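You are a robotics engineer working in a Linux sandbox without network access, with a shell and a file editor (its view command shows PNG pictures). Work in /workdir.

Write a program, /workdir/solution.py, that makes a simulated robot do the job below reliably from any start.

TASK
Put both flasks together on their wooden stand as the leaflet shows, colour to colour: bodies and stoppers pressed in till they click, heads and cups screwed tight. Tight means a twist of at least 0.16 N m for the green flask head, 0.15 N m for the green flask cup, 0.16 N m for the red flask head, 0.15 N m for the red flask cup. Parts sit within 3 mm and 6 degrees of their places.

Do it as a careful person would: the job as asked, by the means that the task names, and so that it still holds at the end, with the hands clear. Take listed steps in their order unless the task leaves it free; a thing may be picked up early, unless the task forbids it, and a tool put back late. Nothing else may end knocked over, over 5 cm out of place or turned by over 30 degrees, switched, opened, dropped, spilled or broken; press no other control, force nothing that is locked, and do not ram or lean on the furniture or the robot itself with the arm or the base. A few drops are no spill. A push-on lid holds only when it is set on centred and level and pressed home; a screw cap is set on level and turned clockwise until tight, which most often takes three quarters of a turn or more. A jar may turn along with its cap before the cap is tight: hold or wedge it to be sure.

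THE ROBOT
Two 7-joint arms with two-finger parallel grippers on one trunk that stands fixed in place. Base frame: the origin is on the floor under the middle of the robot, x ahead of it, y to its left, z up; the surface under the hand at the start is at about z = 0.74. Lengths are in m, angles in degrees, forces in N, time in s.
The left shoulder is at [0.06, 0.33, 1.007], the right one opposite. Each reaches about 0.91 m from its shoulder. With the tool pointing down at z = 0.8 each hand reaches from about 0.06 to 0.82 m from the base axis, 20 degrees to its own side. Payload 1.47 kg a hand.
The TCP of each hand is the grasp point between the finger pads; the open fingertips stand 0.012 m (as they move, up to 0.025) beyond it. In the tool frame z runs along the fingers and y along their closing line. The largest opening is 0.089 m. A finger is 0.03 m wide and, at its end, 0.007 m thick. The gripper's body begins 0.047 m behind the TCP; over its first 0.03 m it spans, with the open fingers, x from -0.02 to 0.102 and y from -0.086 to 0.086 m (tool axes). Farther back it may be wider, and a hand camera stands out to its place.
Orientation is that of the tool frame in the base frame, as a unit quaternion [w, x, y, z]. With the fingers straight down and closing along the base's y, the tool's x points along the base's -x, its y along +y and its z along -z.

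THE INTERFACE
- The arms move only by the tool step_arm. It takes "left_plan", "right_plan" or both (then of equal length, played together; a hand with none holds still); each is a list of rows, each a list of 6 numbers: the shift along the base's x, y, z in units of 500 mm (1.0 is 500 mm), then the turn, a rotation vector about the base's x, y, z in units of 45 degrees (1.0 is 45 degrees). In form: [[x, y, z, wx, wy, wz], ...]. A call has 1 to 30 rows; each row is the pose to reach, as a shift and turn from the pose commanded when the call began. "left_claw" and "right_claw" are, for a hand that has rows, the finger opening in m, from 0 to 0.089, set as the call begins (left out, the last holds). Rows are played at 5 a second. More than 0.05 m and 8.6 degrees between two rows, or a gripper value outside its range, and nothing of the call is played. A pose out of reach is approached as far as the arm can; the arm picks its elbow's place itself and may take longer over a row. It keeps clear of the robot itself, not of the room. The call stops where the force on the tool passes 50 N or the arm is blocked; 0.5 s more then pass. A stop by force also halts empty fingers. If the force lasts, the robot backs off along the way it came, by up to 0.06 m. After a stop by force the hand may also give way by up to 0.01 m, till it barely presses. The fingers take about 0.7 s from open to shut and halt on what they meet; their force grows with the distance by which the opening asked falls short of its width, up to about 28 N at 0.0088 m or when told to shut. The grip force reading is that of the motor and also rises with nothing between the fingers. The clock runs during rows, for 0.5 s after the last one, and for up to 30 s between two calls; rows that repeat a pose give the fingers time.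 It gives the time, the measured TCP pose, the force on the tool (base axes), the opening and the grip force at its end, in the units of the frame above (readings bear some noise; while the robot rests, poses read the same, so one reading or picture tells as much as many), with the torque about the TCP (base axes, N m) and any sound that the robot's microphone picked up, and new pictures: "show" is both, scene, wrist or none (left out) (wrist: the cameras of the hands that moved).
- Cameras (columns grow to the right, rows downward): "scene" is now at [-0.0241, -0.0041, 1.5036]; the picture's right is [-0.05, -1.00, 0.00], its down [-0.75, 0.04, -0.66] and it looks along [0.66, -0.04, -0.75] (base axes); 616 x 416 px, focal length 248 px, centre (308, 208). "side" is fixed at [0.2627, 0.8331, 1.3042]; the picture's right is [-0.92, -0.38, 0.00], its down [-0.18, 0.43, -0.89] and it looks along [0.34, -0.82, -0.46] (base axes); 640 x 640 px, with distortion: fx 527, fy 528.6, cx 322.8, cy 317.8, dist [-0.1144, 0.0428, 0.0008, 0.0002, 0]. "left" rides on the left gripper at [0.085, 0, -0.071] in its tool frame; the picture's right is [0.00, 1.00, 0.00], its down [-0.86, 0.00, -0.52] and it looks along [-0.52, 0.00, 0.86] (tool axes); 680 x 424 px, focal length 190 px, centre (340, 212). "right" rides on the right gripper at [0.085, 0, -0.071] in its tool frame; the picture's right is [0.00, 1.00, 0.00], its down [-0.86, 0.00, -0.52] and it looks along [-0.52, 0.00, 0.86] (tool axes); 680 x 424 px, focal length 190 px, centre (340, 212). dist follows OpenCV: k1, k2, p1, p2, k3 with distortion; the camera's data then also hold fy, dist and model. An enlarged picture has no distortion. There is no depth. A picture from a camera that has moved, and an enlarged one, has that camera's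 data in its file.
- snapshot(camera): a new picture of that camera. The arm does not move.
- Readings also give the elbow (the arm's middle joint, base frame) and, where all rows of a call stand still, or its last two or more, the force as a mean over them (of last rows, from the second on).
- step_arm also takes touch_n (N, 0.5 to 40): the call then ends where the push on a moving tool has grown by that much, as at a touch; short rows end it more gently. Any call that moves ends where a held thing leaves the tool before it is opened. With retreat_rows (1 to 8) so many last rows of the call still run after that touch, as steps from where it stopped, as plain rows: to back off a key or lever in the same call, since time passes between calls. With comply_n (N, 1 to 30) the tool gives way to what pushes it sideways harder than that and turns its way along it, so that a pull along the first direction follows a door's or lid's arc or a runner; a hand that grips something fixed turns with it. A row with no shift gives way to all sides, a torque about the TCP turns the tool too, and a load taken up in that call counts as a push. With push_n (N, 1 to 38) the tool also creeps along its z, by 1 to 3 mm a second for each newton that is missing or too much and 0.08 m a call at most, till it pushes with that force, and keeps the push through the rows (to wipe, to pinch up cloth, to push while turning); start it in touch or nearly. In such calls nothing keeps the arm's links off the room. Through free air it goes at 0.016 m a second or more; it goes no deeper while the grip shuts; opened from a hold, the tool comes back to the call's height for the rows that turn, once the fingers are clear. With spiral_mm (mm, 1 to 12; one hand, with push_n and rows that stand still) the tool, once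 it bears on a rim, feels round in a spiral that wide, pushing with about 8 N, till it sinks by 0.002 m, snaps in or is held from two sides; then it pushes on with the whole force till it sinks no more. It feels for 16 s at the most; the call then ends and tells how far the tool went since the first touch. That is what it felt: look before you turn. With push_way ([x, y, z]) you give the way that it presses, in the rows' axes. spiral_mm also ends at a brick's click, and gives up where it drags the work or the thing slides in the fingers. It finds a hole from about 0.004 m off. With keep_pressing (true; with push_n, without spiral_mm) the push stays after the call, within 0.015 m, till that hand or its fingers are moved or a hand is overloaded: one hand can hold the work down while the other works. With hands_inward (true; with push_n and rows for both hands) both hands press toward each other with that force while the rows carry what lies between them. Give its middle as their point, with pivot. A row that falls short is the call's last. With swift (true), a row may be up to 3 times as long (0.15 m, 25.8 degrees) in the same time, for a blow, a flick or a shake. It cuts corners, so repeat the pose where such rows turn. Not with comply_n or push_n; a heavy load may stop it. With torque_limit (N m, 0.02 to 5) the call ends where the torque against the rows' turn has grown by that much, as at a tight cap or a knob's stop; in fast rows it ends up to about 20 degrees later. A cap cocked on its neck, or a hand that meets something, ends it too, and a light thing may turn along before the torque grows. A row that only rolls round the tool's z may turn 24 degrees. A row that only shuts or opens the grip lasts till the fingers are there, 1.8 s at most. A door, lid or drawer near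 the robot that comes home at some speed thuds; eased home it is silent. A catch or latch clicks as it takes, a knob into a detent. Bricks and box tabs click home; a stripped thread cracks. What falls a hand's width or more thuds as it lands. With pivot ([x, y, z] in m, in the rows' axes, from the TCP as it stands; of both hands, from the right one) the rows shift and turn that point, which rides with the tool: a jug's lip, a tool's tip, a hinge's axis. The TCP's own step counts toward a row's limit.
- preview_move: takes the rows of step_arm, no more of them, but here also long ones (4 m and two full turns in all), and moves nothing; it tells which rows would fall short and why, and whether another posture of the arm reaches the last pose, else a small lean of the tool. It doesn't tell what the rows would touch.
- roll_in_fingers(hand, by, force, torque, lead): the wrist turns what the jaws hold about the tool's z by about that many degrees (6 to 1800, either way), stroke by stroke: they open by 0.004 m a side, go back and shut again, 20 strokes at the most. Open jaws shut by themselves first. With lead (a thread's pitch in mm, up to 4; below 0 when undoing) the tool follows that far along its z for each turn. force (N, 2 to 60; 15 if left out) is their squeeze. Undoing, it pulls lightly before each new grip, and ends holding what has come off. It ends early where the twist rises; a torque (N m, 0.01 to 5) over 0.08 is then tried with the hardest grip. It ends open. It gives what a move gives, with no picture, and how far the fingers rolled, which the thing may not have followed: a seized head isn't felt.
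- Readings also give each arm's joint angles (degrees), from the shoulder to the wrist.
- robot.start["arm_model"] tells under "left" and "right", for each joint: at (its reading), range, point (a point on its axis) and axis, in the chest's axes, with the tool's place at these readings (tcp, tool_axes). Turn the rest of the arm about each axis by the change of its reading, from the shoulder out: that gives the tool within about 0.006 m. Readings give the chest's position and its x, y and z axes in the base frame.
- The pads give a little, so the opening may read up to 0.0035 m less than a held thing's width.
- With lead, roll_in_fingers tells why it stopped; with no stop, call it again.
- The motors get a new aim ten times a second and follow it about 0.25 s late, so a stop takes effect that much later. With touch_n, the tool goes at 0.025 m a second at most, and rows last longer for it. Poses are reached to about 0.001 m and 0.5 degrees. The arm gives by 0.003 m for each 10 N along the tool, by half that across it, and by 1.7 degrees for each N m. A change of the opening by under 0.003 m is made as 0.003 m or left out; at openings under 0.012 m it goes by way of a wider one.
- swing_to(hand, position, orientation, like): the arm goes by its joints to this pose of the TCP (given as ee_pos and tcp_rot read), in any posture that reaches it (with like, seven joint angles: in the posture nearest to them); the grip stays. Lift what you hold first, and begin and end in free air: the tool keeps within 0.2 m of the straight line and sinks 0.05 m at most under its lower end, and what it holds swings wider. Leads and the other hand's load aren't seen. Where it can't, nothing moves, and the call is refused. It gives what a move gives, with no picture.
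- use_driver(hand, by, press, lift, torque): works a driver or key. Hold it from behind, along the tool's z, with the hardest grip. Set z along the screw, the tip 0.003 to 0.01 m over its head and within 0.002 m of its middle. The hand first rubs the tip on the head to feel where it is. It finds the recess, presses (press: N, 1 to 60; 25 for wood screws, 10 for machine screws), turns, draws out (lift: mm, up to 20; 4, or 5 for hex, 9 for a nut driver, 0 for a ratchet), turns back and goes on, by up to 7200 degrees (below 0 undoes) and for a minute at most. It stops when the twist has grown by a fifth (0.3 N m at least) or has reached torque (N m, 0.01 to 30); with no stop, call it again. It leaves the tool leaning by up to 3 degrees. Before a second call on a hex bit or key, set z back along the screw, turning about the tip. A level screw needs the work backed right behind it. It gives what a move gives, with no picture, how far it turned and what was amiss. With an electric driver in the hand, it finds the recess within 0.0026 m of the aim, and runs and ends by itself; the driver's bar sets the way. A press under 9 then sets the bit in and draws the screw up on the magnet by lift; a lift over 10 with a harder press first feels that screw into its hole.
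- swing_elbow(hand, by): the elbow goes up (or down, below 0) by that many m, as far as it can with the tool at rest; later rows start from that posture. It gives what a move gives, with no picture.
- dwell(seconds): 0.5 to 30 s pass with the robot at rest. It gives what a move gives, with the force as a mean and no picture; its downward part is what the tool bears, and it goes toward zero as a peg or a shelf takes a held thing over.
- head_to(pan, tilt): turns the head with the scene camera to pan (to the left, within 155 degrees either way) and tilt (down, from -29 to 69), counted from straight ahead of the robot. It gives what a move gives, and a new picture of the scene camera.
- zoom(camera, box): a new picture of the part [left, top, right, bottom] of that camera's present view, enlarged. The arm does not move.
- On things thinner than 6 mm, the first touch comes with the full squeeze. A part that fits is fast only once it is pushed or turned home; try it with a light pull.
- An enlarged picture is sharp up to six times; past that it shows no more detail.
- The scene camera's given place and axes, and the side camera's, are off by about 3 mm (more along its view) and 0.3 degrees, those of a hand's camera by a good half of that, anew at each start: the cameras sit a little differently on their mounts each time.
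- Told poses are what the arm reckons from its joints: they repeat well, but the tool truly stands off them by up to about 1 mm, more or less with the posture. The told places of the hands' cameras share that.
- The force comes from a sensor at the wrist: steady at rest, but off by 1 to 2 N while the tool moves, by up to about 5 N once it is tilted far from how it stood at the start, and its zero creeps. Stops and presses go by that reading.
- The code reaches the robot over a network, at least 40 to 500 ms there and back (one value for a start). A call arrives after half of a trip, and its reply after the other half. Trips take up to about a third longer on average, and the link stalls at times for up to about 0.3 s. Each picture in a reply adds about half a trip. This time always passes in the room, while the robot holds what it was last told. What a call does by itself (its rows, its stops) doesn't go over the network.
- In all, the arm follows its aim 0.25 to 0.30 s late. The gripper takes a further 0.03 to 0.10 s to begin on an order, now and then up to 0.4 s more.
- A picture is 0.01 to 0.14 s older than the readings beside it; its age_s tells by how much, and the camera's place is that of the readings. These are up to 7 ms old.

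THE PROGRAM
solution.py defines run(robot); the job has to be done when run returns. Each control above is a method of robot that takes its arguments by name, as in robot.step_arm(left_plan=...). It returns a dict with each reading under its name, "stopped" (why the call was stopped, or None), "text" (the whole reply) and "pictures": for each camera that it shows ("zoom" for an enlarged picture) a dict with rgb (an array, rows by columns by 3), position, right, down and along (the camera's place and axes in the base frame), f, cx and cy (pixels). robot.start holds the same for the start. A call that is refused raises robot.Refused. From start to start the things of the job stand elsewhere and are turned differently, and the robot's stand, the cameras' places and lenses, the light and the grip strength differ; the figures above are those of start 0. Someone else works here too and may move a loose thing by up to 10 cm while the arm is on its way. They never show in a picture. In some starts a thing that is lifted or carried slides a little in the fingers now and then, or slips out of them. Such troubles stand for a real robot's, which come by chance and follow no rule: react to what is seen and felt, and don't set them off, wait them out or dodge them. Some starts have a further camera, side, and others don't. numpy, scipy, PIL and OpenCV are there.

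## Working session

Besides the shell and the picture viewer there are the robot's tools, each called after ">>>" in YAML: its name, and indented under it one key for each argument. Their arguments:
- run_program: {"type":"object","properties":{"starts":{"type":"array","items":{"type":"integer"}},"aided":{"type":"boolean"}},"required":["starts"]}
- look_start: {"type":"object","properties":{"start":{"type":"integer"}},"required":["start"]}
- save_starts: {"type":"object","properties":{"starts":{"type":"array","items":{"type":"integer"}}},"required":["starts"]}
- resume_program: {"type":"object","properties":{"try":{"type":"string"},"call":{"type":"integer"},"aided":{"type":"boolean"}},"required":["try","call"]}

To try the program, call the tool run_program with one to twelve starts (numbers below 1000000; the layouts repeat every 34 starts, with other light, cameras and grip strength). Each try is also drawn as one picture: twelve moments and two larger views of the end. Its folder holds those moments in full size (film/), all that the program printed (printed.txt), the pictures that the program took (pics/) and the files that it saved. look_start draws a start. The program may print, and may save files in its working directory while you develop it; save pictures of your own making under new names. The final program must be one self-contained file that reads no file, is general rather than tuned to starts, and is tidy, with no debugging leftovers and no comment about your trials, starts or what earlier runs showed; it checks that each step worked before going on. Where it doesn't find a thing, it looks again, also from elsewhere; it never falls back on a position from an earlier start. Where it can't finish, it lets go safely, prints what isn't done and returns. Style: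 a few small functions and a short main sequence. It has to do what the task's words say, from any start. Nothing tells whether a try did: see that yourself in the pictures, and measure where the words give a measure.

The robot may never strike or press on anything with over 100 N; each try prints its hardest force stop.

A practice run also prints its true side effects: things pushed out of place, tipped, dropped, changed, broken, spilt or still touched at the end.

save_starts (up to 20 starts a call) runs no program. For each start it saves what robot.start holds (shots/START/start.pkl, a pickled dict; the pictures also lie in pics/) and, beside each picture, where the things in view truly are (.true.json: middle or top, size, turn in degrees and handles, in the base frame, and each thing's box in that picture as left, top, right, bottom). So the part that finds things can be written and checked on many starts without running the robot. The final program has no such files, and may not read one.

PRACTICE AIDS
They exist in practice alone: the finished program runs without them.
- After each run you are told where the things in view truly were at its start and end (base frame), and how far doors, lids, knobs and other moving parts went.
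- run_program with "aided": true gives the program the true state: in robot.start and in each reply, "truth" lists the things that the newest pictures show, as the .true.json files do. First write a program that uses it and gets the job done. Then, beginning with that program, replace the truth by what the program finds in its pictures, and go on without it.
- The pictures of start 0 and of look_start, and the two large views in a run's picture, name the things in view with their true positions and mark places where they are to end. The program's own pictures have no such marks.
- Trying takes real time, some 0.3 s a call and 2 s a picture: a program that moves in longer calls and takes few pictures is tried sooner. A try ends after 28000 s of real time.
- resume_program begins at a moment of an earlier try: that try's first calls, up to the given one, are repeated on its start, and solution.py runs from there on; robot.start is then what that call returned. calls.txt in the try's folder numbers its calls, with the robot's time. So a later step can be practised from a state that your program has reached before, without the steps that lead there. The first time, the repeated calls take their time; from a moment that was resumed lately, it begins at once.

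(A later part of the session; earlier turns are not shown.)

```bash
cd /workdir; ls; wc -l src/* dev/*.py; cat src/a_geometry.py
```

```text
dev
pics
runs
shots
solution.py
src
start0
  235 src/a_geometry.py
  186 src/b_vision.py
  107 src/c_world.py
  119 src/d_hand.py
   73 src/f_job.py
    3 dev/build.py
    9 dev/ed.py
   21 dev/geo.py
   34 dev/hook.py
   27 dev/kin.py
   96 dev/lib0.py
   30 dev/lib1.py
   11 dev/mont.py
   24 dev/rect.py
   26 dev/tools.py
    6 dev/truth.py
  121 dev/vis.py
 1128 total
"""Puts the green and the red flask together on their stand, in the order of the leaflet.

Each part is a turned solid of known outline. It is found by its colour and measured by fitting that outline to
the edges in a wrist picture. A part that lies on its side or out of reach is first stood up on a free spot. It is
then gripped along its axis, lined up with its seat in one picture, set in by touch and pressed or screwed home.
Poses are 4 x 4 matrices in the base frame; a part's origin is the middle of its foot, its z runs up its axis.
"""
from collections import namedtuple
from itertools import product

import cv2
import numpy as np
from scipy.optimize import least_squares, linear_sum_assignment
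from scipy.spatial.transform import Rotation

MM = 0.001
X, Y, Z = np.eye(3)
TABLE, BOARD, STAND = 0.740, 0.749, 0.761
SIDES = {'green': 1, 'red': -1}
STEPS = ('boot', 'body', 'ring', 'strainer', 'head', 'stopper', 'cup')
SURE, LIKELY = 0.6, 0.45


class Trouble(Exception):
    """A step did not go as it should."""


# ---------------------------------------------------------------- poses

def norm(v):
    return np.linalg.norm(v, axis=-1)


def unit(v):
    return v / np.maximum(norm(v), 1e-12)[..., None]


def shift(v):
    pose = np.tile(np.eye(4), np.shape(v)[:-1] + (1, 1))
    pose[..., :3, 3] = v
    return pose


def turn(axis, degrees=1.0):
    """The turn about a unit axis or, without an angle, by a rotation vector in degrees."""
    vector = np.multiply(axis, np.asarray(degrees)[..., None])
    pose = shift(0 * vector)
    pose[..., :3, :3] = Rotation.from_rotvec(vector, degrees=True).as_matrix()
    return pose


def rotation_vector(pose):
    return Rotation.from_matrix(pose[..., :3, :3]).as_rotvec(degrees=True)


def angle(a, b):
    return np.degrees(np.arctan2(norm(np.cross(a, b)), np.sum(a * b, axis=-1)))


def swing(a, b):
    """The shortest turn that takes direction a to direction b."""
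    return turn(unit(np.cross(a, b) + 1e-9 * Y), angle(a, b))


def about(point, rotation):
    return shift(point) @ rotation @ shift(-point)


def heading(v):
    return np.degrees(np.arctan2(v[..., 1], v[..., 0]))


def wrap(degrees):
    return (degrees + 180) % 360 - 180


def carry(pose, points):
    return points @ np.swapaxes(pose[..., :3, :3], -1, -2) + pose[..., None, :3, 3]


def circle(count):
    return turn(Z, np.arange(count) * 360 / count)[:, :3, 0]


inv = np.linalg.inv


# ---------------------------------------------------------------- solids

class Box:
    def __init__(self, low, high, pose=np.eye(4)):
        self.half = np.abs(np.subtract(high, low)) * MM / 2
        self.pose = pose @ shift(np.add(high, low) * MM / 2)

    def distance(self, points):
        beyond = np.abs((points - self.pose[:3, 3]) @ self.pose[:3, :3]) - self.half
        return norm(np.maximum(beyond, 0)) + np.minimum(beyond.max(-1), 0)

    def cast(self, eye, rays):
        """How many ray lengths from the eye each ray meets the box."""
        eye, rays = (eye - self.pose[:3, 3]) @ self.pose[:3, :3], rays @ self.pose[:3, :3] + 1e-12
        enter, leave = [((side * np.sign(rays) * self.half - eye) / rays) for side in (-1, 1)]
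        enter, leave = enter.max(-1), leave.min(-1)
        return np.where((enter < leave) & (enter > 0), enter, np.inf)

    def skin(self):
        spacing = np.clip(self.half.max() / 2, 8 * MM, 18 * MM)
        grid = np.array(list(product(*[np.linspace(-1, 1, int(2 * h / spacing) + 2) for h in self.half])))
        return carry(self.pose, grid[np.abs(grid).max(1) == 1] * self.half)


class Shape:
    """A turned solid, given by the corners (radius, height; mm) of its section, anticlockwise.

    `bare` numbers the sides that aren't in the flask's colour, `rests` gives the tilts at which it lies still,
    `ridges` the radius and height of thread ridges.
    """

    def __init__(self, corners, wider, bare=(), rests=(0, 90, 180), ridges=()):
        self.start = np.array([(r + wider if r else 0, z) for r, z in corners]) * MM
        self.end = np.roll(self.start, -1, axis=0)
        self.painted = ~np.isin(np.arange(len(corners)), bare)
        self.radius, self.height = self.start.max(0)
        self.rests = rests
        self.drums = [(max(r0, r1), z0, z1) for (r0, z0), (r1, z1) in zip(self.start, self.end) if z1 > z0]
        normals = unit(self.end - self.start)[:, ::-1] * (1, -1)
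        rims, self.crisp = [], []
        circles = [(*corner, *(before + after), before[0] * after[0] == 0)
                   for corner, before, after in zip(self.start, np.roll(normals, 1, axis=0), normals) if corner[0]]
        for r, z, out, up, crisp in circles + [((r + wider) * MM, z * MM, 1, 0, True) for r, z in ridges]:
            spokes = circle(max(32, int(r / 0.4 / MM)))
            rims.append(np.stack([spokes * r + z * Z, np.cross(Z, spokes), spokes * out + up * Z]))
            self.crisp += [crisp] * len(spokes)
        self.rims = np.concatenate(rims, axis=1)
        self.skin = np.concatenate([circle(16) * r + z * Z for r, z0, z1 in self.drums
                                    for z in np.linspace(z0, z1, int((z1 - z0) / 12 / MM) + 2)])

    def contours(self, eye):
        """Points, tangents and outward directions along the rims and the flanks, and which bound a flat face."""
        lines, away = [self.rims], norm(eye[:2])
        for (r, z0, z1), side in product(self.drums, (-1, 1)):
            if z1 - z0 > 5 * MM and away > r:
                out = turn(Z, heading(eye) + side * np.degrees(np.arccos(r / away)))[:3, 0]
                points = out * r + np.arange(z0 + 1.5 * MM, z1 - MM, 2.5 * MM)[:, None] * Z
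                lines.append(np.stack(np.broadcast_arrays(points, Z, out)))
        lines = np.concatenate(lines, axis=1)
        return lines, np.pad(self.crisp, (0, lines.shape[1] - len(self.crisp)))

    def cast(self, eye, rays):
        """For each ray and each side, how many ray lengths from the eye they meet."""
        (r0, z0), (dr, dz) = self.start.T, (self.end - self.start).T
        flat = dz == 0
        slope = dr / np.where(flat, 1, dz)
        level, rise = r0 + slope * (eye[2] - z0), rays[..., 2:]
        a, b, c = np.sum(rays[..., :2] ** 2, -1, keepdims=True), rays[..., :2] @ eye[:2, None], eye[:2] @ eye[:2]
        qa, qb, qc = a - (slope * rise) ** 2, b - level * slope * rise, c - level ** 2
        with np.errstate(all='ignore'):
            t = np.where(flat, (z0 - eye[2]) / rise, (-qb - np.sign(dz) * np.sqrt(qb * qb - qa * qc)) / qa)
            along = np.where(flat, (np.sqrt(a * t * t + 2 * b * t + c) - r0) / dr, (eye[2] + t * rise - z0) / dz)
            return np.where((along >= 0) & (along <= 1) & (t > 0), t, np.inf)


def flask_shapes(wider, length):
    neck = length - 24
    return {
        'seat': Shape([(0, -0.1), (33.1, -0.1), (33.1, 7), (29.1, 7), (27.5, 0), (20, 0), (0, 0)], wider,
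                      bare=range(5), rests=(0,)),
        'boot': Shape([(0, 0), (25.5, 0), (27, 2), (27, 20), (25.3, 20), (24.5, 2.6), (0, 2.6)], wider),
        'body': Shape([(0, 0), (23, 0), (24, 1.5), (24, neck), (18.3, neck), (18.3, neck + 11), (19.1, neck + 12),
                       (19.1, length - 2), (18, length), (16.3, length), (16.3, 10), (0, 10)], wider,
                      bare=range(4, 11), ridges=[(19.1, neck + z) for z in (12.1, 15.1, 18.1, 21.1)]),
        'ring': Shape([(20, 0), (24, 0), (24, 9), (20, 9)], wider, rests=(0,)),
        'strainer': Shape([(0, 0), (13.3, 0), (15.3, 4.5), (15.3, 35), (18.2, 35), (18.2, 44), (13.1, 44),
                           (13.1, 35), (13.1, 3), (0, 3)], wider, bare=(0, 1, 2, 7, 8), rests=(0, 84, 180)),
        'head': Shape([(20.8, 0), (24, 0), (24, 27), (19.8, 27), (19.8, 36.7), (18.8, 38), (7.8, 38), (6.8, 24),
                       (20.8, 24)], wider),
        'stopper': Shape([(0, 0), (5.6, 0), (6.6, 2), (6.6, 8), (11, 8), (11, 17), (10, 18), (0, 18)], wider,
                         rests=(0, 57, 90, 180)),
        'cup': Shape([(20.8, 0), (24, 0), (24, 29), (23.1, 30), (0, 30), (0, 28), (20.8, 28)], wider),
    }


SHAPES = {'green': flask_shapes(0, 124), 'red': flask_shapes(3, 142)}


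class Part:
    """A flask's part, or its seat on the stand. A ring's x points along its loop."""

    def __init__(self, colour, kind, pose=None):
        self.colour, self.kind, self.pose, self.shape = colour, kind, pose, SHAPES[colour][kind]

    def __str__(self):
        return f'{self.colour} {self.kind}'

    def at(self, pose):
        return Part(self.colour, self.kind, pose)

    @property
    def foot(self):
        return self.pose[:3, 3]

    @property
    def axis(self):
        return self.pose[:3, 2]

    @property
    def middle(self):
        return self.foot + self.axis * self.shape.height / 2

    @property
    def tilt(self):
        return angle(self.axis, Z)

    def loop(self):
        rim = self.shape.radius / MM
        return [Box((rim - 2, -10, 2.5), (rim + 18, 10, 6.5), self.pose)] if self.kind == 'ring' else []

    def skin(self):
        return np.concatenate([carry(self.pose, self.shape.skin)] + [box.skin() for box in self.loop()])

    def distance(self, points):
        local = (points - self.foot) @ self.pose[:3, :3]
        radius, gaps = norm(local[..., :2]), [box.distance(points) for box in self.loop()]
        for r, z0, z1 in self.shape.drums:
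            out, up = radius - r, np.maximum(z0 - local[..., 2], local[..., 2] - z1)
            gaps.append(np.hypot(np.maximum(out, 0), np.maximum(up, 0)) + np.minimum(np.maximum(out, up), 0))
        return np.min(gaps, axis=0)

    def hits(self, eye, rays):
        return self.shape.cast((eye - self.foot) @ self.pose[:3, :3], rays @ self.pose[:3, :3])

    def cast(self, eye, rays):
        return self.hits(eye, rays).min(-1)
```

```bash
cd /workdir; cat src/b_vision.py
```

```text
# ---------------------------------------------------------------- vision

class View:
    """A picture with its camera, its colour masks (-1 to 1) and its edges. `screens` stand in the view."""

    def __init__(self, picture, mount=np.eye(4), screens=()):
        axes = np.column_stack([picture[name] for name in ('right', 'down', 'along')])
        self.pose = shift(picture['position']) @ turn(rotation_vector(axes)) @ mount
        self.eye, self.screens = self.pose[:3, 3], list(screens)
        self.focal, self.centre = picture['f'], np.array([picture['cx'], picture['cy']]) - 0.5
        self.size = np.array(picture['rgb'].shape[1::-1])
        log = cv2.GaussianBlur(np.log(picture['rgb'].astype(np.float32) + 15), (0, 0), 0.8)
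        red, green, blue = cv2.split(log)
        self.paint = {'red': np.clip((red - 1.6 * green + 0.6 * blue - 0.27) / 0.1, -1, 1),
                      'green': np.clip((green - 0.65 * red - 0.35 * blue - 0.16) / 0.06, -1, 1)}
        log += log - log.mean(2, keepdims=True)
        across, down = cv2.Sobel(log, -1, 1, 0) / 8, cv2.Sobel(log, -1, 0, 1) / 8
        self.tensor = np.dstack([(across ** 2 - down ** 2).mean(2), (2 * across * down).mean(2)])

    def project(self, points):
        local = (points - self.eye) @ self.pose[:3, :3]
        return self.centre + self.focal * local[..., :2] / np.maximum(local[..., 2:], MM)

    def point(self, pixel, height):
        ray = self.pose[:3, :3] @ np.append((pixel - self.centre) / self.focal, 1)
        return self.eye + ray * (height - self.eye[2]) / min(ray[2], -0.05)

    def shows(self, points, things):
        pixels = self.project(points)
        seen = np.all((pixels > 2) & (pixels < self.size - 3), axis=-1)
        for thing in self.screens + things:
            seen &= thing.cast(self.eye, points - self.eye) > 1
        return seen

    def near(self, things, point, radius):
        """Those of the things that may overlap, in the picture, a ball about the point."""
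        ray, own = unit(point - self.eye), radius / norm(point - self.eye)
        return [t for t in things if norm(unit(t.middle - self.eye) - ray) < own + size(t) / norm(t.middle - self.eye)]

    def colour(self, colour, points, others):
        """The colour mask along the rays to the points; 0 where that tells nothing about what is there."""
        known = self.shows(points, [other for other in others if other.colour != colour])
        for other in others:
            if other.colour == colour:
                known &= np.isinf(other.cast(self.eye, points - self.eye))
        return sample(self.paint[colour], self.project(points)) * known

    def edges(self, pixels, normals, reach):
        """Offsets and strengths (0 to 1) of the edges that cross each normal within `reach` pixels."""
        offsets = np.arange(-reach - 1.0, reach + 2)
        tensor = sample(self.tensor, pixels[:, None] + normals[:, None] * offsets[:, None])
        nx, ny = normals.T[..., None]
        slope = np.sqrt(np.maximum(tensor[..., 0] * (nx * nx - ny * ny) + tensor[..., 1] * 2 * nx * ny, 0))
        before, here, after = slope[:, :-2], slope[:, 1:-1], slope[:, 2:]
        peak = (here > before) & (here >= after)
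        exact = offsets[1:-1] + peak * (after - before) / (2 * np.abs(2 * here - before - after) + 1e-9)
        return exact, peak * here ** 2 / (here ** 2 + 0.02 ** 2)

    def blobs(self, colour, known):
        """The place of each patch of the colour that no known part accounts for, taken to lie on the table."""
        mask = np.uint8(self.paint[colour] > 0)
        for part in known:
            if part.colour == colour:
                grown = part.skin() + 5 * MM * unit(part.skin() - part.middle)
                cv2.fillConvexPoly(mask, cv2.convexHull(np.int32(self.project(grown).clip(-1e4, 1e4))), 0)
        _, _, stats, centres = cv2.connectedComponentsWithStats(mask)
        for area, centre in zip(stats[1:, cv2.CC_STAT_AREA], centres[1:]):
            place = self.point(centre, STAND)
            if np.sqrt(area) * ((place - self.eye) @ self.pose[:3, 2]) / self.focal > 9 * MM:
                yield place


def sample(image, pixels):
    return cv2.remap(image, pixels.astype(np.float32), None, cv2.INTER_LINEAR)


def size(part):
    return np.hypot(part.shape.radius, part.shape.height / 2)


def outline(part, view, others):
    """The part's visible contour points, their pixels, their normals there, and which are on its silhouette."""
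    lines, crisp = part.shape.contours((view.eye - part.foot) @ part.pose[:3, :3])
    points, tangents, outward = lines @ part.pose[:3, :3].T
    points = points + part.foot
    beside = points + 0.15 * MM * outward
    own = part.cast(view.eye, beside - view.eye)
    seen = view.shows(beside, others) & np.where(crisp, own > 1, np.isinf(own))
    pixels = view.project(points[seen])
    along = unit(view.project(points[seen] + 0.1 * MM * tangents[seen]) - pixels)
    return points[seen], pixels, along[:, ::-1] * (1, -1), np.isinf(own[seen])


def fit(part, view, others, play, reach):
    """Moves the part onto the picture's edges; returns how well they bear out its silhouette and its inner rims.

    `play` is how far off it may be: sideways and in height (mm), and about its x and y (degrees).
    """
    stiffness = np.diag(1 / np.square([play[0] * MM, play[0] * MM, play[1] * MM, play[2], play[3]]))
    others, moved = view.near(others, part.middle, size(part)), np.zeros(5)
    for width in np.geomspace(reach, 0.3 * MM, 5):
        points, pixels, normals, outer = outline(part, view, others)
        if len(points) < 12:
            return 0
        hinges = part.pose[:3, :2].T
        motions = [X, Y, Z] + [np.radians(np.cross(hinge, points - part.middle)) for hinge in hinges]
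        slopes = np.column_stack([np.sum((view.project(points + 1e-5 * m) - pixels) * normals, 1) / 1e-5
                                  for m in motions])
        sigma = max(width * view.focal / ((part.middle - view.eye) @ view.pose[:3, 2]), 0.6)
        offsets, strengths = view.edges(pixels, normals, int(2.5 * sigma) + 1)
        step = np.zeros(5)
        for _ in range(6):
            support = strengths * np.exp(-0.5 * ((offsets - (slopes @ step)[:, None]) / sigma) ** 2)
            weights = support / (support.sum(1, keepdims=True) + 0.3) / (3 * sigma) ** 2
            step = np.linalg.solve(stiffness + slopes.T @ (slopes * weights.sum(1, keepdims=True)),
                                   slopes.T @ (weights * offsets).sum(1) - stiffness @ moved)
        moved += step
        part.pose = shift(step[:3]) @ about(part.middle, turn(step[3:] @ hinges)) @ part.pose
    support = support.max(1)
    return (support[outer].sum() / 2 + np.sum(support[~outer] - 0.27)) / max(outer.sum(), len(points) / 3)


class Patch:
    """The colour mask round a place, on a grid that faces the camera, for trying silhouettes against it."""

    def __init__(self, part, view, others, slack):
        self.step, self.eye, self.centre = size(part) / 24, view.eye, part.middle
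        self.slack = int(slack / self.step)
        self.blur = 1 + 2 * round(1.2 * norm(self.centre - self.eye) / view.focal / self.step)
        self.axes = swing(Z, unit(self.centre - self.eye))[:3, :2].T
        ticks = np.arange(-30 - self.slack, 31 + self.slack) * self.step
        points = self.centre + np.stack(np.meshgrid(ticks, ticks), -1) @ self.axes
        self.rays = (points - self.eye)[self.slack:self.slack + 61, self.slack:self.slack + 61]
        self.mask = view.colour(part.colour, points, view.near(others, self.centre, ticks[-1]))

    def match(self, part):
        """How well the part's silhouette fits at best (1: coloured inside, plain around), and the part moved there."""
        hits = part.hits(self.eye, self.rays)
        inside = np.float32(np.isfinite(hits.min(-1)) & part.shape.painted[hits.argmin(-1)])
        fringe = cv2.dilate(inside, np.ones((self.blur, self.blur)))
        around = cv2.dilate(fringe, np.ones((5, 5))) - fringe
        template = (inside / (inside.sum() + 1) - around / (around.sum() + 1)) / 2
        _, score, _, best = cv2.minMaxLoc(cv2.matchTemplate(self.mask, template, cv2.TM_CCORR))
        step = self.step * norm(part.middle - self.eye) / norm(self.centre - self.eye)
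        return score, part.at(shift(np.subtract(best, self.slack) * step @ self.axes) @ part.pose)


def attitudes(part):
    """The ways in which a part may rest, each as (tilt, play about its x and y, how unusual that is)."""
    yield 0, (0.3, 0.3), 0
    if part.kind in ('boot', 'ring', 'head', 'cup'):
        yield 16, (8, 8), 0.12
    for tilt in part.shape.rests[1:]:
        usual = part.kind == 'stopper' or part.kind in ('body', 'strainer') and tilt < 180
        yield tilt, (0.3, 0.3) if tilt == 180 else (10, 6), 0.05 if usual else 0.2


def headings(part, tilt):
    """The part, tilted so about its middle, in all directions."""
    count = 1 if tilt % 180 == 0 else 6 if tilt < 30 else 24 if part.kind == 'body' else 12
    poses = shift(part.middle) @ turn(Z, np.arange(count) * 360 / count) @ turn(Y, tilt)
    return [part.at(pose @ shift(-Z * part.shape.height / 2)) for pose in poses]


def measure(part, view, others, play, reach=3 * MM):
    """Fits the part and rates the outcome: about 1 if it is what, and where, it is taken to be."""
    edges = fit(part, view, others, play, reach)
    if part.kind == 'ring':
        aim_ring(part, view, others)
    return edges + 0.4 * Patch(part, view, others, 0).match(part)[0]


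def aim_ring(ring, view, others):
    """Turns the ring's x onto its loop; says whether the loop was seen."""
    rim, yaws = ring.shape.radius / MM, np.arange(360)
    wire = [(rim + out, side * 8, 4.5) for out in range(3, 14, 2) for side in (-1, 1)]
    wire += [(rim + 15.5, across, 4.5) for across in range(-6, 7, 2)]
    points = carry(ring.pose @ turn(Z, yaws), np.array(wire) * MM)
    scores = np.maximum(view.colour(ring.colour, points, [ring] + view.near(others, ring.middle, 0.045)), 0).mean(1)
    offsets = wrap(yaws - scores.argmax())
    weights = np.maximum(scores - 0.7 * scores.max(), 0) * (np.abs(offsets) < 10)
    if scores.max() > 0.3:
        ring.pose = ring.pose @ turn(Z, scores.argmax() + np.average(offsets, weights=weights))
    return scores.max() > 0.3
```

```bash
cd /workdir; cat src/c_world.py src/d_hand.py src/f_job.py
```

```text
# ---------------------------------------------------------------- what is known of the table

class World:
    """The parts as last seen, which of them are mounted, and the furniture, which is laid out from the stand."""

    def __init__(self):
        self.parts, self.mounted = {}, set()
        self.origin, self.floors, self.walls = None, [Box((-2000, -2000, 0), (2000, 2000, TABLE / MM))], []

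    def furnish(self):
        green, red = (self.parts[colour, 'seat'].foot for colour in SIDES)
        self.origin = shift((green + red) / 2 * (1, 1, 0) + TABLE * Z) @ turn(Z, heading(green - red) - 90)
        square = shift(self.origin[:3, 3])
        board = Box((-140, -400, -50), (140, 400, (BOARD - TABLE) / MM), square)
        stand = Box((-52, -115, -50), (52, 115, (STAND - TABLE) / MM), self.origin)
        leaflet = Box((0, 90, -50), (150, 560, 340), square @ shift(0.16 * X) @ turn(Y, 30))
        paper_roll = Box((250, -640, 0), (500, 10, 165), square)
        side_wall = Box((-1000, -900, 0), (1000, -635, 1500), square)
        self.floors[1:], self.walls = [board, stand], [leaflet, paper_roll, side_wall]

    def others(self, *parts):
        left_out = {(part.colour, part.kind) for part in parts}
        return [part for key, part in self.parts.items() if key not in left_out]

    def note(self, part):
        self.parts[part.colour, part.kind] = part

    def ground(self, point):
        above = np.append(point[:2], 2.0)
        return 2.0 - min(box.cast(above, -Z) for box in self.floors)

    def hover(self, part):
        """How far the part's lowest point is above what lies under its middle."""
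        return part.skin()[:, 2].min() - (STAND if part.kind == 'seat' else self.ground(part.middle))

    def rested(self, part, eye):
        """The part moved along the line of sight until it rests."""
        ray = part.middle - eye
        return part.at(shift(ray * self.hover(part) / -ray[2]) @ part.pose)

    def may_hold(self, place):
        """Whether a part could lie there."""
        if self.origin is None:
            return 0.4 < place[0] < 0.8 and abs(place[1]) < 0.35
        x, y, _ = place - self.origin[:3, 3]
        return -0.42 < x < 0.3 and abs(y) < 0.63 and self.walls[0].distance(place) > 5 * MM

    def sight(self, view, place, wanted):
        """Fits each wanted part, in each way it may rest, to what is seen at a place. Gives (rating, part) pairs."""
        others, guesses = self.others(*wanted), []
        for part in wanted:
            part = self.rested(part.at(shift(place - Z * part.shape.height / 2)), view.eye)
            patch = Patch(part, view, others, size(part))
            for tilt, sway, unusual in attitudes(part):
                tried = [patch.match(self.rested(guess, view.eye)) for guess in headings(part, tilt)]
                guesses += [(score - unusual, guess, sway, unusual) for score, guess in best(tried, 3)]
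        for score, guess, sway, unusual in best(guesses, 14):
            if score > 0.35:
                guess = self.rested(guess, view.eye)
                score = measure(guess, view, others, (5, 4, *sway), size(guess) / 9) - unusual
                score -= min(abs(self.hover(guess)) * 15, 0.15) + 0.2 * (not view.shows(guess.skin(), []).all())
                yield score, self.rested(guess, view.eye)

    def identify(self, views, wanted):
        """Notes those of the wanted parts that the views show, each at a place of its own; returns the rest."""
        for part in wanted:
            self.parts.pop((part.colour, part.kind), None)
        while wanted:
            sightings = []
            for view, colour in product(views, SIDES):
                kin = [part for part in wanted if part.colour == colour]
                for place in filter(self.may_hold, view.blobs(colour, self.others()) if kin else ()):
                    sightings += self.sight(view, place, kin)
            for part in share_out([pair for pair in sightings if self.has_room(pair[1])], wanted):
                self.note(part)
            missing = [part for part in wanted if (part.colour, part.kind) not in self.parts]
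            if len(missing) == len(wanted):
                break
            wanted = missing
        return wanted

    def has_room(self, part):
        return not any(clash(part, other) for other in self.others())


def clash(a, b):
    return min(a.distance(b.middle), b.distance(a.middle)) < 2 * MM


def share_out(sightings, wanted):
    """The best rated choice among the sightings with no part, and no place, used twice."""
    names, places, table = [str(part) for part in wanted], [], {}
    for score, part in best(sightings):
        if score > SURE:
            column = next((i for i, other in enumerate(places) if clash(part, other)), len(places))
            places += [part] * (column == len(places))
            table.setdefault((names.index(str(part)), column), (score, part))
    gains = np.zeros((len(names), len(places)))
    for cell, (score, _) in table.items():
        gains[cell] = score - SURE / 2
    return [table[cell][1] for cell in zip(*linear_sum_assignment(-gains)) if cell in table]


def best(scored, count=None):
    return sorted(scored, key=lambda pair: -pair[0])[:count]


# ---------------------------------------------------------------- the hands

DOWN = turn(X, 180)


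def reach_of_tips(opening):
    """How far beyond the TCP the fingertips stand; they swing on links."""
    return np.sqrt(0.055 ** 2 - (opening / 2 - 0.009) ** 2) - 0.030


def finger_boxes(opening, closing_to):
    """The fingers in the tool frame, as wide as at `opening` and as long as at `closing_to`."""
    half, tip, root = opening / 2 / MM, reach_of_tips(closing_to) / MM, reach_of_tips(opening) / MM
    sections = [(16, 7, root - 10, tip), (16, 14, root - 40, tip - 10), (14, 22, root - 52, root - 40),
                (14, 36, root - 66, root - 52), (14, 44, root - 90, root - 66)]
    return [((-x, side * half, z0), (x, side * (half + thick), z1)) for x, thick, z0, z1 in sections for side in (-1, 1)]


HOUSING = [((-22, -54, -105), (32, 54, -47)), ((-58, -18, -125), (-30, 18, -82)), ((73, -13, -102), (112, 13, -67)),
           ((35, -8, -130), (80, 8, -95)), ((-42, -45, -300), (42, 45, -105))]
HOUSING_SKIN = np.concatenate([Box(*corners).skin() for corners in HOUSING])


def gripper_skin(opening, closing_to):
    return np.concatenate([HOUSING_SKIN] + [Box(*corners).skin() for corners in finger_boxes(opening, closing_to)])


def pointing(place, direction=-Z, yaw=0.0):
    """The tool pose along a direction, as reached from pointing down with the camera towards `yaw`."""
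    return shift(place) @ swing(-Z, direction) @ turn(Z, yaw) @ DOWN


def yaw_of(pose):
    return heading((swing(pose[..., :3, 2], -Z) @ pose)[..., :3, 0])


class Hand:
    """One arm with its gripper and camera. `held` is the part in its fingers, posed in the tool frame."""

    def __init__(self, robot, name):
        self.robot, self.name, self.side = robot, name, 1 if name == 'left' else -1
        self.shoulder = np.array([0.06, 0.33 * self.side, 1.007])
        self.mount, self.held = np.eye(4), None
        self.read(robot.start)

    def read(self, reply):
        place, (w, *xyz), self.force, self.torque, self.width, self.joints = (
            np.array(reply[f'{self.name}_{key}'])
            for key in ('ee_pos', 'tcp_rot', 'ft_force', 'ft_torque', 'gripper_width', 'joint angles'))
        self.pose = shift(place) @ turn(Rotation.from_quat([*xyz, w]).as_rotvec(degrees=True))
        return reply

    @property
    def place(self):
        return self.pose[:3, 3]

    def wrist(self, pose):
        """Where the wrist is, from the shoulder, for a pose of the tool."""
        return pose[..., :3, 3] - 0.25 * pose[..., :3, 2] - self.shoulder

    def twist(self, pose):
        """About how far the last joint is from its middle in a pose."""
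        return wrap(yaw_of(pose) - heading(self.wrist(pose)))

    def line(self, start, end, stride=0.045):
        """Poses from start to end, in steps that fit a row, turning the way that the last joint allows."""
        yaws = [heading(self.wrist(pose)) + self.twist(pose) for pose in (start, end)]
        lean = swing(start[:3, 2], end[:3, 2])
        turning = 1.2 * np.hypot(yaws[1] - yaws[0], norm(rotation_vector(lean)))
        count = int(max(norm(end[:3, 3] - start[:3, 3]) / stride, turning / 8.2)) + 1
        parts = np.arange(1, count + 1) / count
        directions = turn(rotation_vector(lean), parts)[:, :3, :3] @ start[:3, 2]
        places = start[:3, 3] + parts[:, None] * (end[:3, 3] - start[:3, 3])
        return list(pointing(places, directions, yaws[0] + parts * (yaws[1] - yaws[0])))

    def rows(self, poses):
        poses = np.array(poses)
        turns = rotation_vector(poses @ inv(self.pose))
        return np.hstack([(poses[:, :3, 3] - self.place) / 0.5, turns / 45]).tolist()

    def play(self, rows, opening=None, **options):
        if opening is not None:
            options[self.name + '_claw'] = float(np.clip(opening, 0, 0.089))
        return self.read(self.robot.step_arm(**{self.name + '_plan': rows}, **options))

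    def follow(self, poses, opening=None, **options):
        """Goes through the poses; says whether it was stopped on the way."""
        for first in range(0, len(poses), 20):
            if self.play(self.rows(poses[first:first + 20]), opening, **options)['stopped']:
                return True
        return False

    def go(self, pose, opening=None, **options):
        return self.follow(self.line(self.pose, pose) + [pose], opening, **options)

    def swing_to(self, pose, like):
        x, y, z, w = Rotation.from_matrix(pose[:3, :3]).as_quat().tolist()
        self.read(self.robot.swing_to(hand=self.name, position=pose[:3, 3].tolist(), orientation=[w, x, y, z],
                                      like=np.array(like, float).tolist()))

    def view(self, point=None, radius=0.0):
        """A picture from the wrist: the whole of it, or enlarged about a ball."""
        if point is None:
            picture = self.robot.snapshot(camera=self.name)['pictures'][self.name]
        else:
            x, y, z = carry(inv(self.pose @ CAMERA), point[None])[0]
            half = np.clip(190 * radius * norm([x, y, z]) / z ** 2, 36, 200) * np.array([1.6, 1])
            centre = np.clip((340 + 190 * x / z, 212 + 190 * y / z), half, (680, 424) - half)
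            box = np.concatenate([centre - half, centre + half]).round().astype(int).tolist()
            picture = self.robot.zoom(camera=self.name, box=box)['pictures']['zoom']
        solid = finger_boxes(self.width, self.width) + HOUSING[:1]
        view = View(picture, self.mount, [Box(*corners, self.pose) for corners in solid])
        self.camera = view.pose
        return view


CAMERA = shift((0.085, 0, -0.071)) @ turn(Y, -31.2) @ turn(Z, 90)


# ---------------------------------------------------------------- looking

READY = (25, -20, -20, 120, -10, 60, 0)


def lookout(x, y):
    """The pose from which the wrist camera looks down on a place of the table."""
    return pointing((x - 0.05, y, 1.07), turn(Y, -25)[:3, :3] @ -Z)


class Job:
    def __init__(self, robot):
        self.robot, self.world = robot, World()
        self.hands = [Hand(robot, 'left'), Hand(robot, 'right')]

    def locate(self, hand, part, play, slack=8 * MM):
        """Measures a part that is about where it is thought to be. Returns it, or None if it isn't seen there."""
        view, others = hand.view(part.middle, size(part) + slack), self.world.others(part)
        _, part = Patch(part, view, others, slack).match(part)
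        return part if measure(part, view, others, play) > LIKELY else None

    def find_stand(self):
        seats = [Part(colour, 'seat') for colour in SIDES]
        for hand in self.hands:
            hand.swing_to(lookout(0.55, 0.15 * hand.side), READY)
        for x in (0.55, 0.45, 0.62):
            for hand in self.hands:
                hand.go(lookout(x, 0.15 * hand.side), 0.089)
            views = [hand.view(np.array([0.62, 0.08 * hand.side, STAND]), 0.17) for hand in self.hands]
            if not self.world.identify(views, seats):
                green, red = (self.world.parts[colour, 'seat'] for colour in SIDES)
                if abs(norm(green.foot - red.foot) - 0.12) < 0.012:
                    return self.world.furnish()
        raise Trouble('the stand is not to be seen')

    def calibrate(self, hand):
        """Finds how the camera really sits on the hand, by looking at one seat from several sides."""
        seat = self.world.parts['green' if hand.side > 0 else 'red', 'seat']
        outward = unit((seat.foot - hand.shoulder) * (1, 1, 0))
        direction, cameras, seen = unit(0.27 * outward - Z), [], []
        for yaw, back, aside in ((-110, 0.17, 0), (0, 0.17, 0), (110, 0.17, 0), (0, 0.17, 0.08), (0, 0.27, 0)):
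            hand.go(pointing(seat.foot - back * direction, direction, heading(outward) + yaw) @ shift(-aside * X))
            found = self.locate(hand, seat, (5, 5, 0.3, 0.3))
            if found:
                cameras.append(hand.camera)
                seen.append(carry(inv(hand.camera), found.foot[None]))
        if len(seen) < 3:
            raise Trouble(f'the {hand.name} camera does not see the stand')
        cameras, seen = np.array(cameras), np.array(seen)

        def misfit(guess):
            mount, place = shift(guess[:3] * MM) @ turn(guess[3:6]), seat.foot + guess[6:] * MM
            errors = (carry(inv(cameras @ mount), place[None]) - seen) / MM
            errors -= 0.8 * unit(seen) * np.sum(errors * unit(seen), -1, keepdims=True)
            return np.concatenate([errors.ravel() / 0.25, guess[:3] / 2, guess[3:6] / 0.2, [(place[2] - STAND) / MM]])

        guess = least_squares(misfit, np.zeros(9), loss='soft_l1').x
        hand.mount = shift(guess[:3] * MM) @ turn(guess[3:6])
        self.world.note(seat.at(shift(guess[6:] * MM) @ seat.pose))
        self.debug = misfit(guess)

    def close_ups(self, hand, y, span, known):
        """Enlarged pictures of all coloured things within `span` of y that aren't among the known parts."""
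        wide, views = hand.view(), []
        places = [place for colour in SIDES for place in wide.blobs(colour, known)
                  if self.world.may_hold(place) and abs(place[1] - y) < span]
        while places:
            centre = places.pop()
            views.append(hand.view(centre, 0.085))
            places = [place for place in places if norm(place - centre) > 0.035]
        return views
```

```bash
cd /workdir; cat dev/hook.py dev/tools.py dev/build.py dev/ed.py dev/truth.py; cat /tmp/t2.py; ls runs/019*; 
```

```text
# ======== practice hook
import builtins as _b, pickle as _pk, time as _time
np.set_printoptions(precision=1, suppress=True, linewidth=250, legacy='1.25')
def log(*a): _b.print(*a, file=open('log.txt', 'a'))
class Spy:
    def __init__(s, robot):
        s.r, s.start, s.Refused, s.n, s.truth, s.t = robot, robot.start, robot.Refused, 0, {}, 0
        for t in robot.start.get('truth') or []: s.truth[t['name']] = t
    def __getattr__(s, name):
        def call(**kw):
            s.n += 1
            try: rep = getattr(s.r, name)(**kw)
            except s.Refused as e: log(f'    #{s.n} {name} REFUSED', e); raise
            for t in rep.get('truth') or []: s.truth[t['name']] = t
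            s.t = rep.get('t', s.t)
            h = kw.get('hand') or kw.get('camera') or ('left' if 'left_plan' in kw else 'right')
            if name in ('zoom', 'snapshot'): return rep
            if name == 'preview_move':
                log(f'    #{s.n} preview {h}', rep['text'].replace('\n', ' | ')[:330]); return rep
            g = lambda k: np.array(rep[f'{h}_{k}'])
            extra = [l for l in rep['text'].split('\n') if l.startswith('heard') or 'rolled' in l or 'short' in l]
            opts = {k: (len(v) if 'plan' in k else round(v, 4) if isinstance(v, float) else v) for k, v in kw.items() if k not in ('hand', 'position', 'orientation', 'like')}
            log(f'    #{s.n} t{s.t:.0f} {name[:5]} {h[0]}', *[f"{k.split('_')[-1] if 'plan' in k or 'claw' in k else k}={v}" for k, v in opts.items()], g('ee_pos') * 1e3, 'F', g('ft_force'), 'Tz %.2f' % g('ft_torque')[2], 'w %.1f' % (g('gripper_width') * 1e3), 'J', g('joint angles').round().astype(int), 'STOP ' + rep['stopped'][:60] if rep['stopped'] else '', *[e[:160] for e in extra])
            return rep
        return call
VIEWS = []
_view = Hand.view
_init = View.__init__
def _vinit(self, picture, *a): _init(self, picture, *a); self.picture = picture
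View.__init__ = _vinit
def pack(v): 
    p = dict(v.picture); p['rgb'] = cv2.imencode('.png', p['rgb'])[1]; return p
import glob,pickle,time,sys
sys.path.insert(0,'/workdir/dev')
def source(upto='z'): return ''.join(open(f).read() for f in sorted(glob.glob('/workdir/src/*.py')) if f.split('/')[-1][0]<=upto)
import numpy as np, cv2
from rect import grid
np.set_printoptions(precision=1,suppress=True,linewidth=220,legacy='1.25')
def key(name): return ('green' if 'green' in name or 'small' in name else 'red'),name.split()[-1]
def truths(T):
    out={}
    for n,t in (T.items() if isinstance(T,dict) else [(t['name'],t) for t in T]):
        c=np.array(t['centre'])
        if n=='flask stand':
            for col,sg in(('green',1),('red',-1)): out[col,'seat']=(c+[0,.06*sg,.0065],0,0)
        elif key(n)[1] in('boot','body','ring','strainer','head','stopper','cup'):
            if 'ring' in n: c=c-0.0085*np.array([np.cos(np.radians(t['yaw'])),np.sin(np.radians(t['yaw'])),0])
            out[key(n)]=(c,t['tilt'],t['yaw'])
    return out
def overlay(ns,pic,parts,view=None,others=(),crop=None,scale=1,size=340):
    v=view or ns['View'](pic); im=(255*(pic['rgb']/255.)**(1/1.4)).astype(np.uint8)
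    if crop is not None:
        u=v.project(crop[0]); r=crop[1]*v.focal/((crop[0]-v.eye)@v.pose[:3,2]); scale=size/2/r; off=size/2-u*scale
        im=cv2.warpAffine(im,np.array([[scale,0,off[0]],[0,scale,off[1]]]),(size,size),flags=cv2.INTER_CUBIC)
    else: im=cv2.resize(im,None,fx=scale,fy=scale,interpolation=cv2.INTER_CUBIC); off=(scale-1)/2
    for p in parts:
        for u in ns['outline'](p,v,[o for o in list(parts)+list(others) if o is not p])[1]: cv2.circle(im,tuple(np.round((u*scale+off)*16).astype(int)),14,(0,255,255),-1,cv2.LINE_AA,4)
    return im
import sys; sys.path.insert(0,'/workdir/dev')
from tools import source
open('/workdir/solution.py','w').write(source()+open('/workdir/dev/hook.py').read()+''.join(open(f).read() for f in sys.argv[1:]))
def sub(f,*pairs):
    f='/workdir/src/'+f if '/' not in f else f
    s=open(f).read()
    for a,b in zip(pairs[::2],pairs[1::2]):
        assert s.count(a)==1,(f,a,s.count(a)); s=s.replace(a,b)
    open(f,'w').write(s)
def between(f,a,b,new):
    f='/workdir/src/'+f if '/' not in f else f
    s=open(f).read(); i=s.index(a); j=s.index(b,i+1) if b else len(s); open(f,'w').write(s[:i]+new+s[j:])
import json,glob,pickle
def truth(s):
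    T={}
    for f in glob.glob(f'/workdir/shots/{s}/pics/*.true.json'):
        for t in json.load(open(f))['things']: T[t['name']]=t
    return T
def run(robot):
    r=Spy(robot); job=Job(r); w=job.world; out=dict(views=[])
    def view(self,point=None,radius=0.0):
        v=_view(self,point,radius); out['views'].append(dict(tag=tag,hand=self.name,pic=pack(v),mount=self.mount,pose=self.pose,width=self.width,point=point)); return v
    Hand.view=view
    try:
        tag='stand'; job.find_stand(); log('stand',w.origin[:3,3]*1e3)
        y0=w.origin[1,3]; home=lambda h: pointing([0.33,max(0.42*h.side,y0-0.46),1.03])
        job.hands[1].go(home(job.hands[1]))
        for h in job.hands:
            tag='cal'; job.calibrate(h); log('mount',h.mount[:3,3]*1e3,rotation_vector(h.mount)*100,'seat',w.parts['green' if h.side>0 else 'red','seat'].foot*1e3,job.debug[:-7]*25)
            for dy in (0.14,0.42):
                tag='survey'; y=y0+dy*h.side; h.go(lookout(0.55,y)); job.close_ups(h,y,0.17,w.others())
            h.go(home(h))
    finally:
        out['truth']=r.truth; out['seats']={k:p.pose for k,p in w.parts.items()}; _pk.dump(out,open('survey.pkl','wb'))
runs/019_start41:
calls.txt
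film
film.png
log.txt
pics
printed.txt
solution.py
survey.pkl

runs/019_start50:
calls.txt
film
film.png
log.txt
pics
printed.txt
solution.py
survey.pkl

runs/019_start58:
calls.txt
film
film.png
log.txt
pics
printed.txt
solution.py
survey.pkl

runs/019_start62:
calls.txt
film
film.png
log.txt
pics
printed.txt
solution.py
survey.pkl
```

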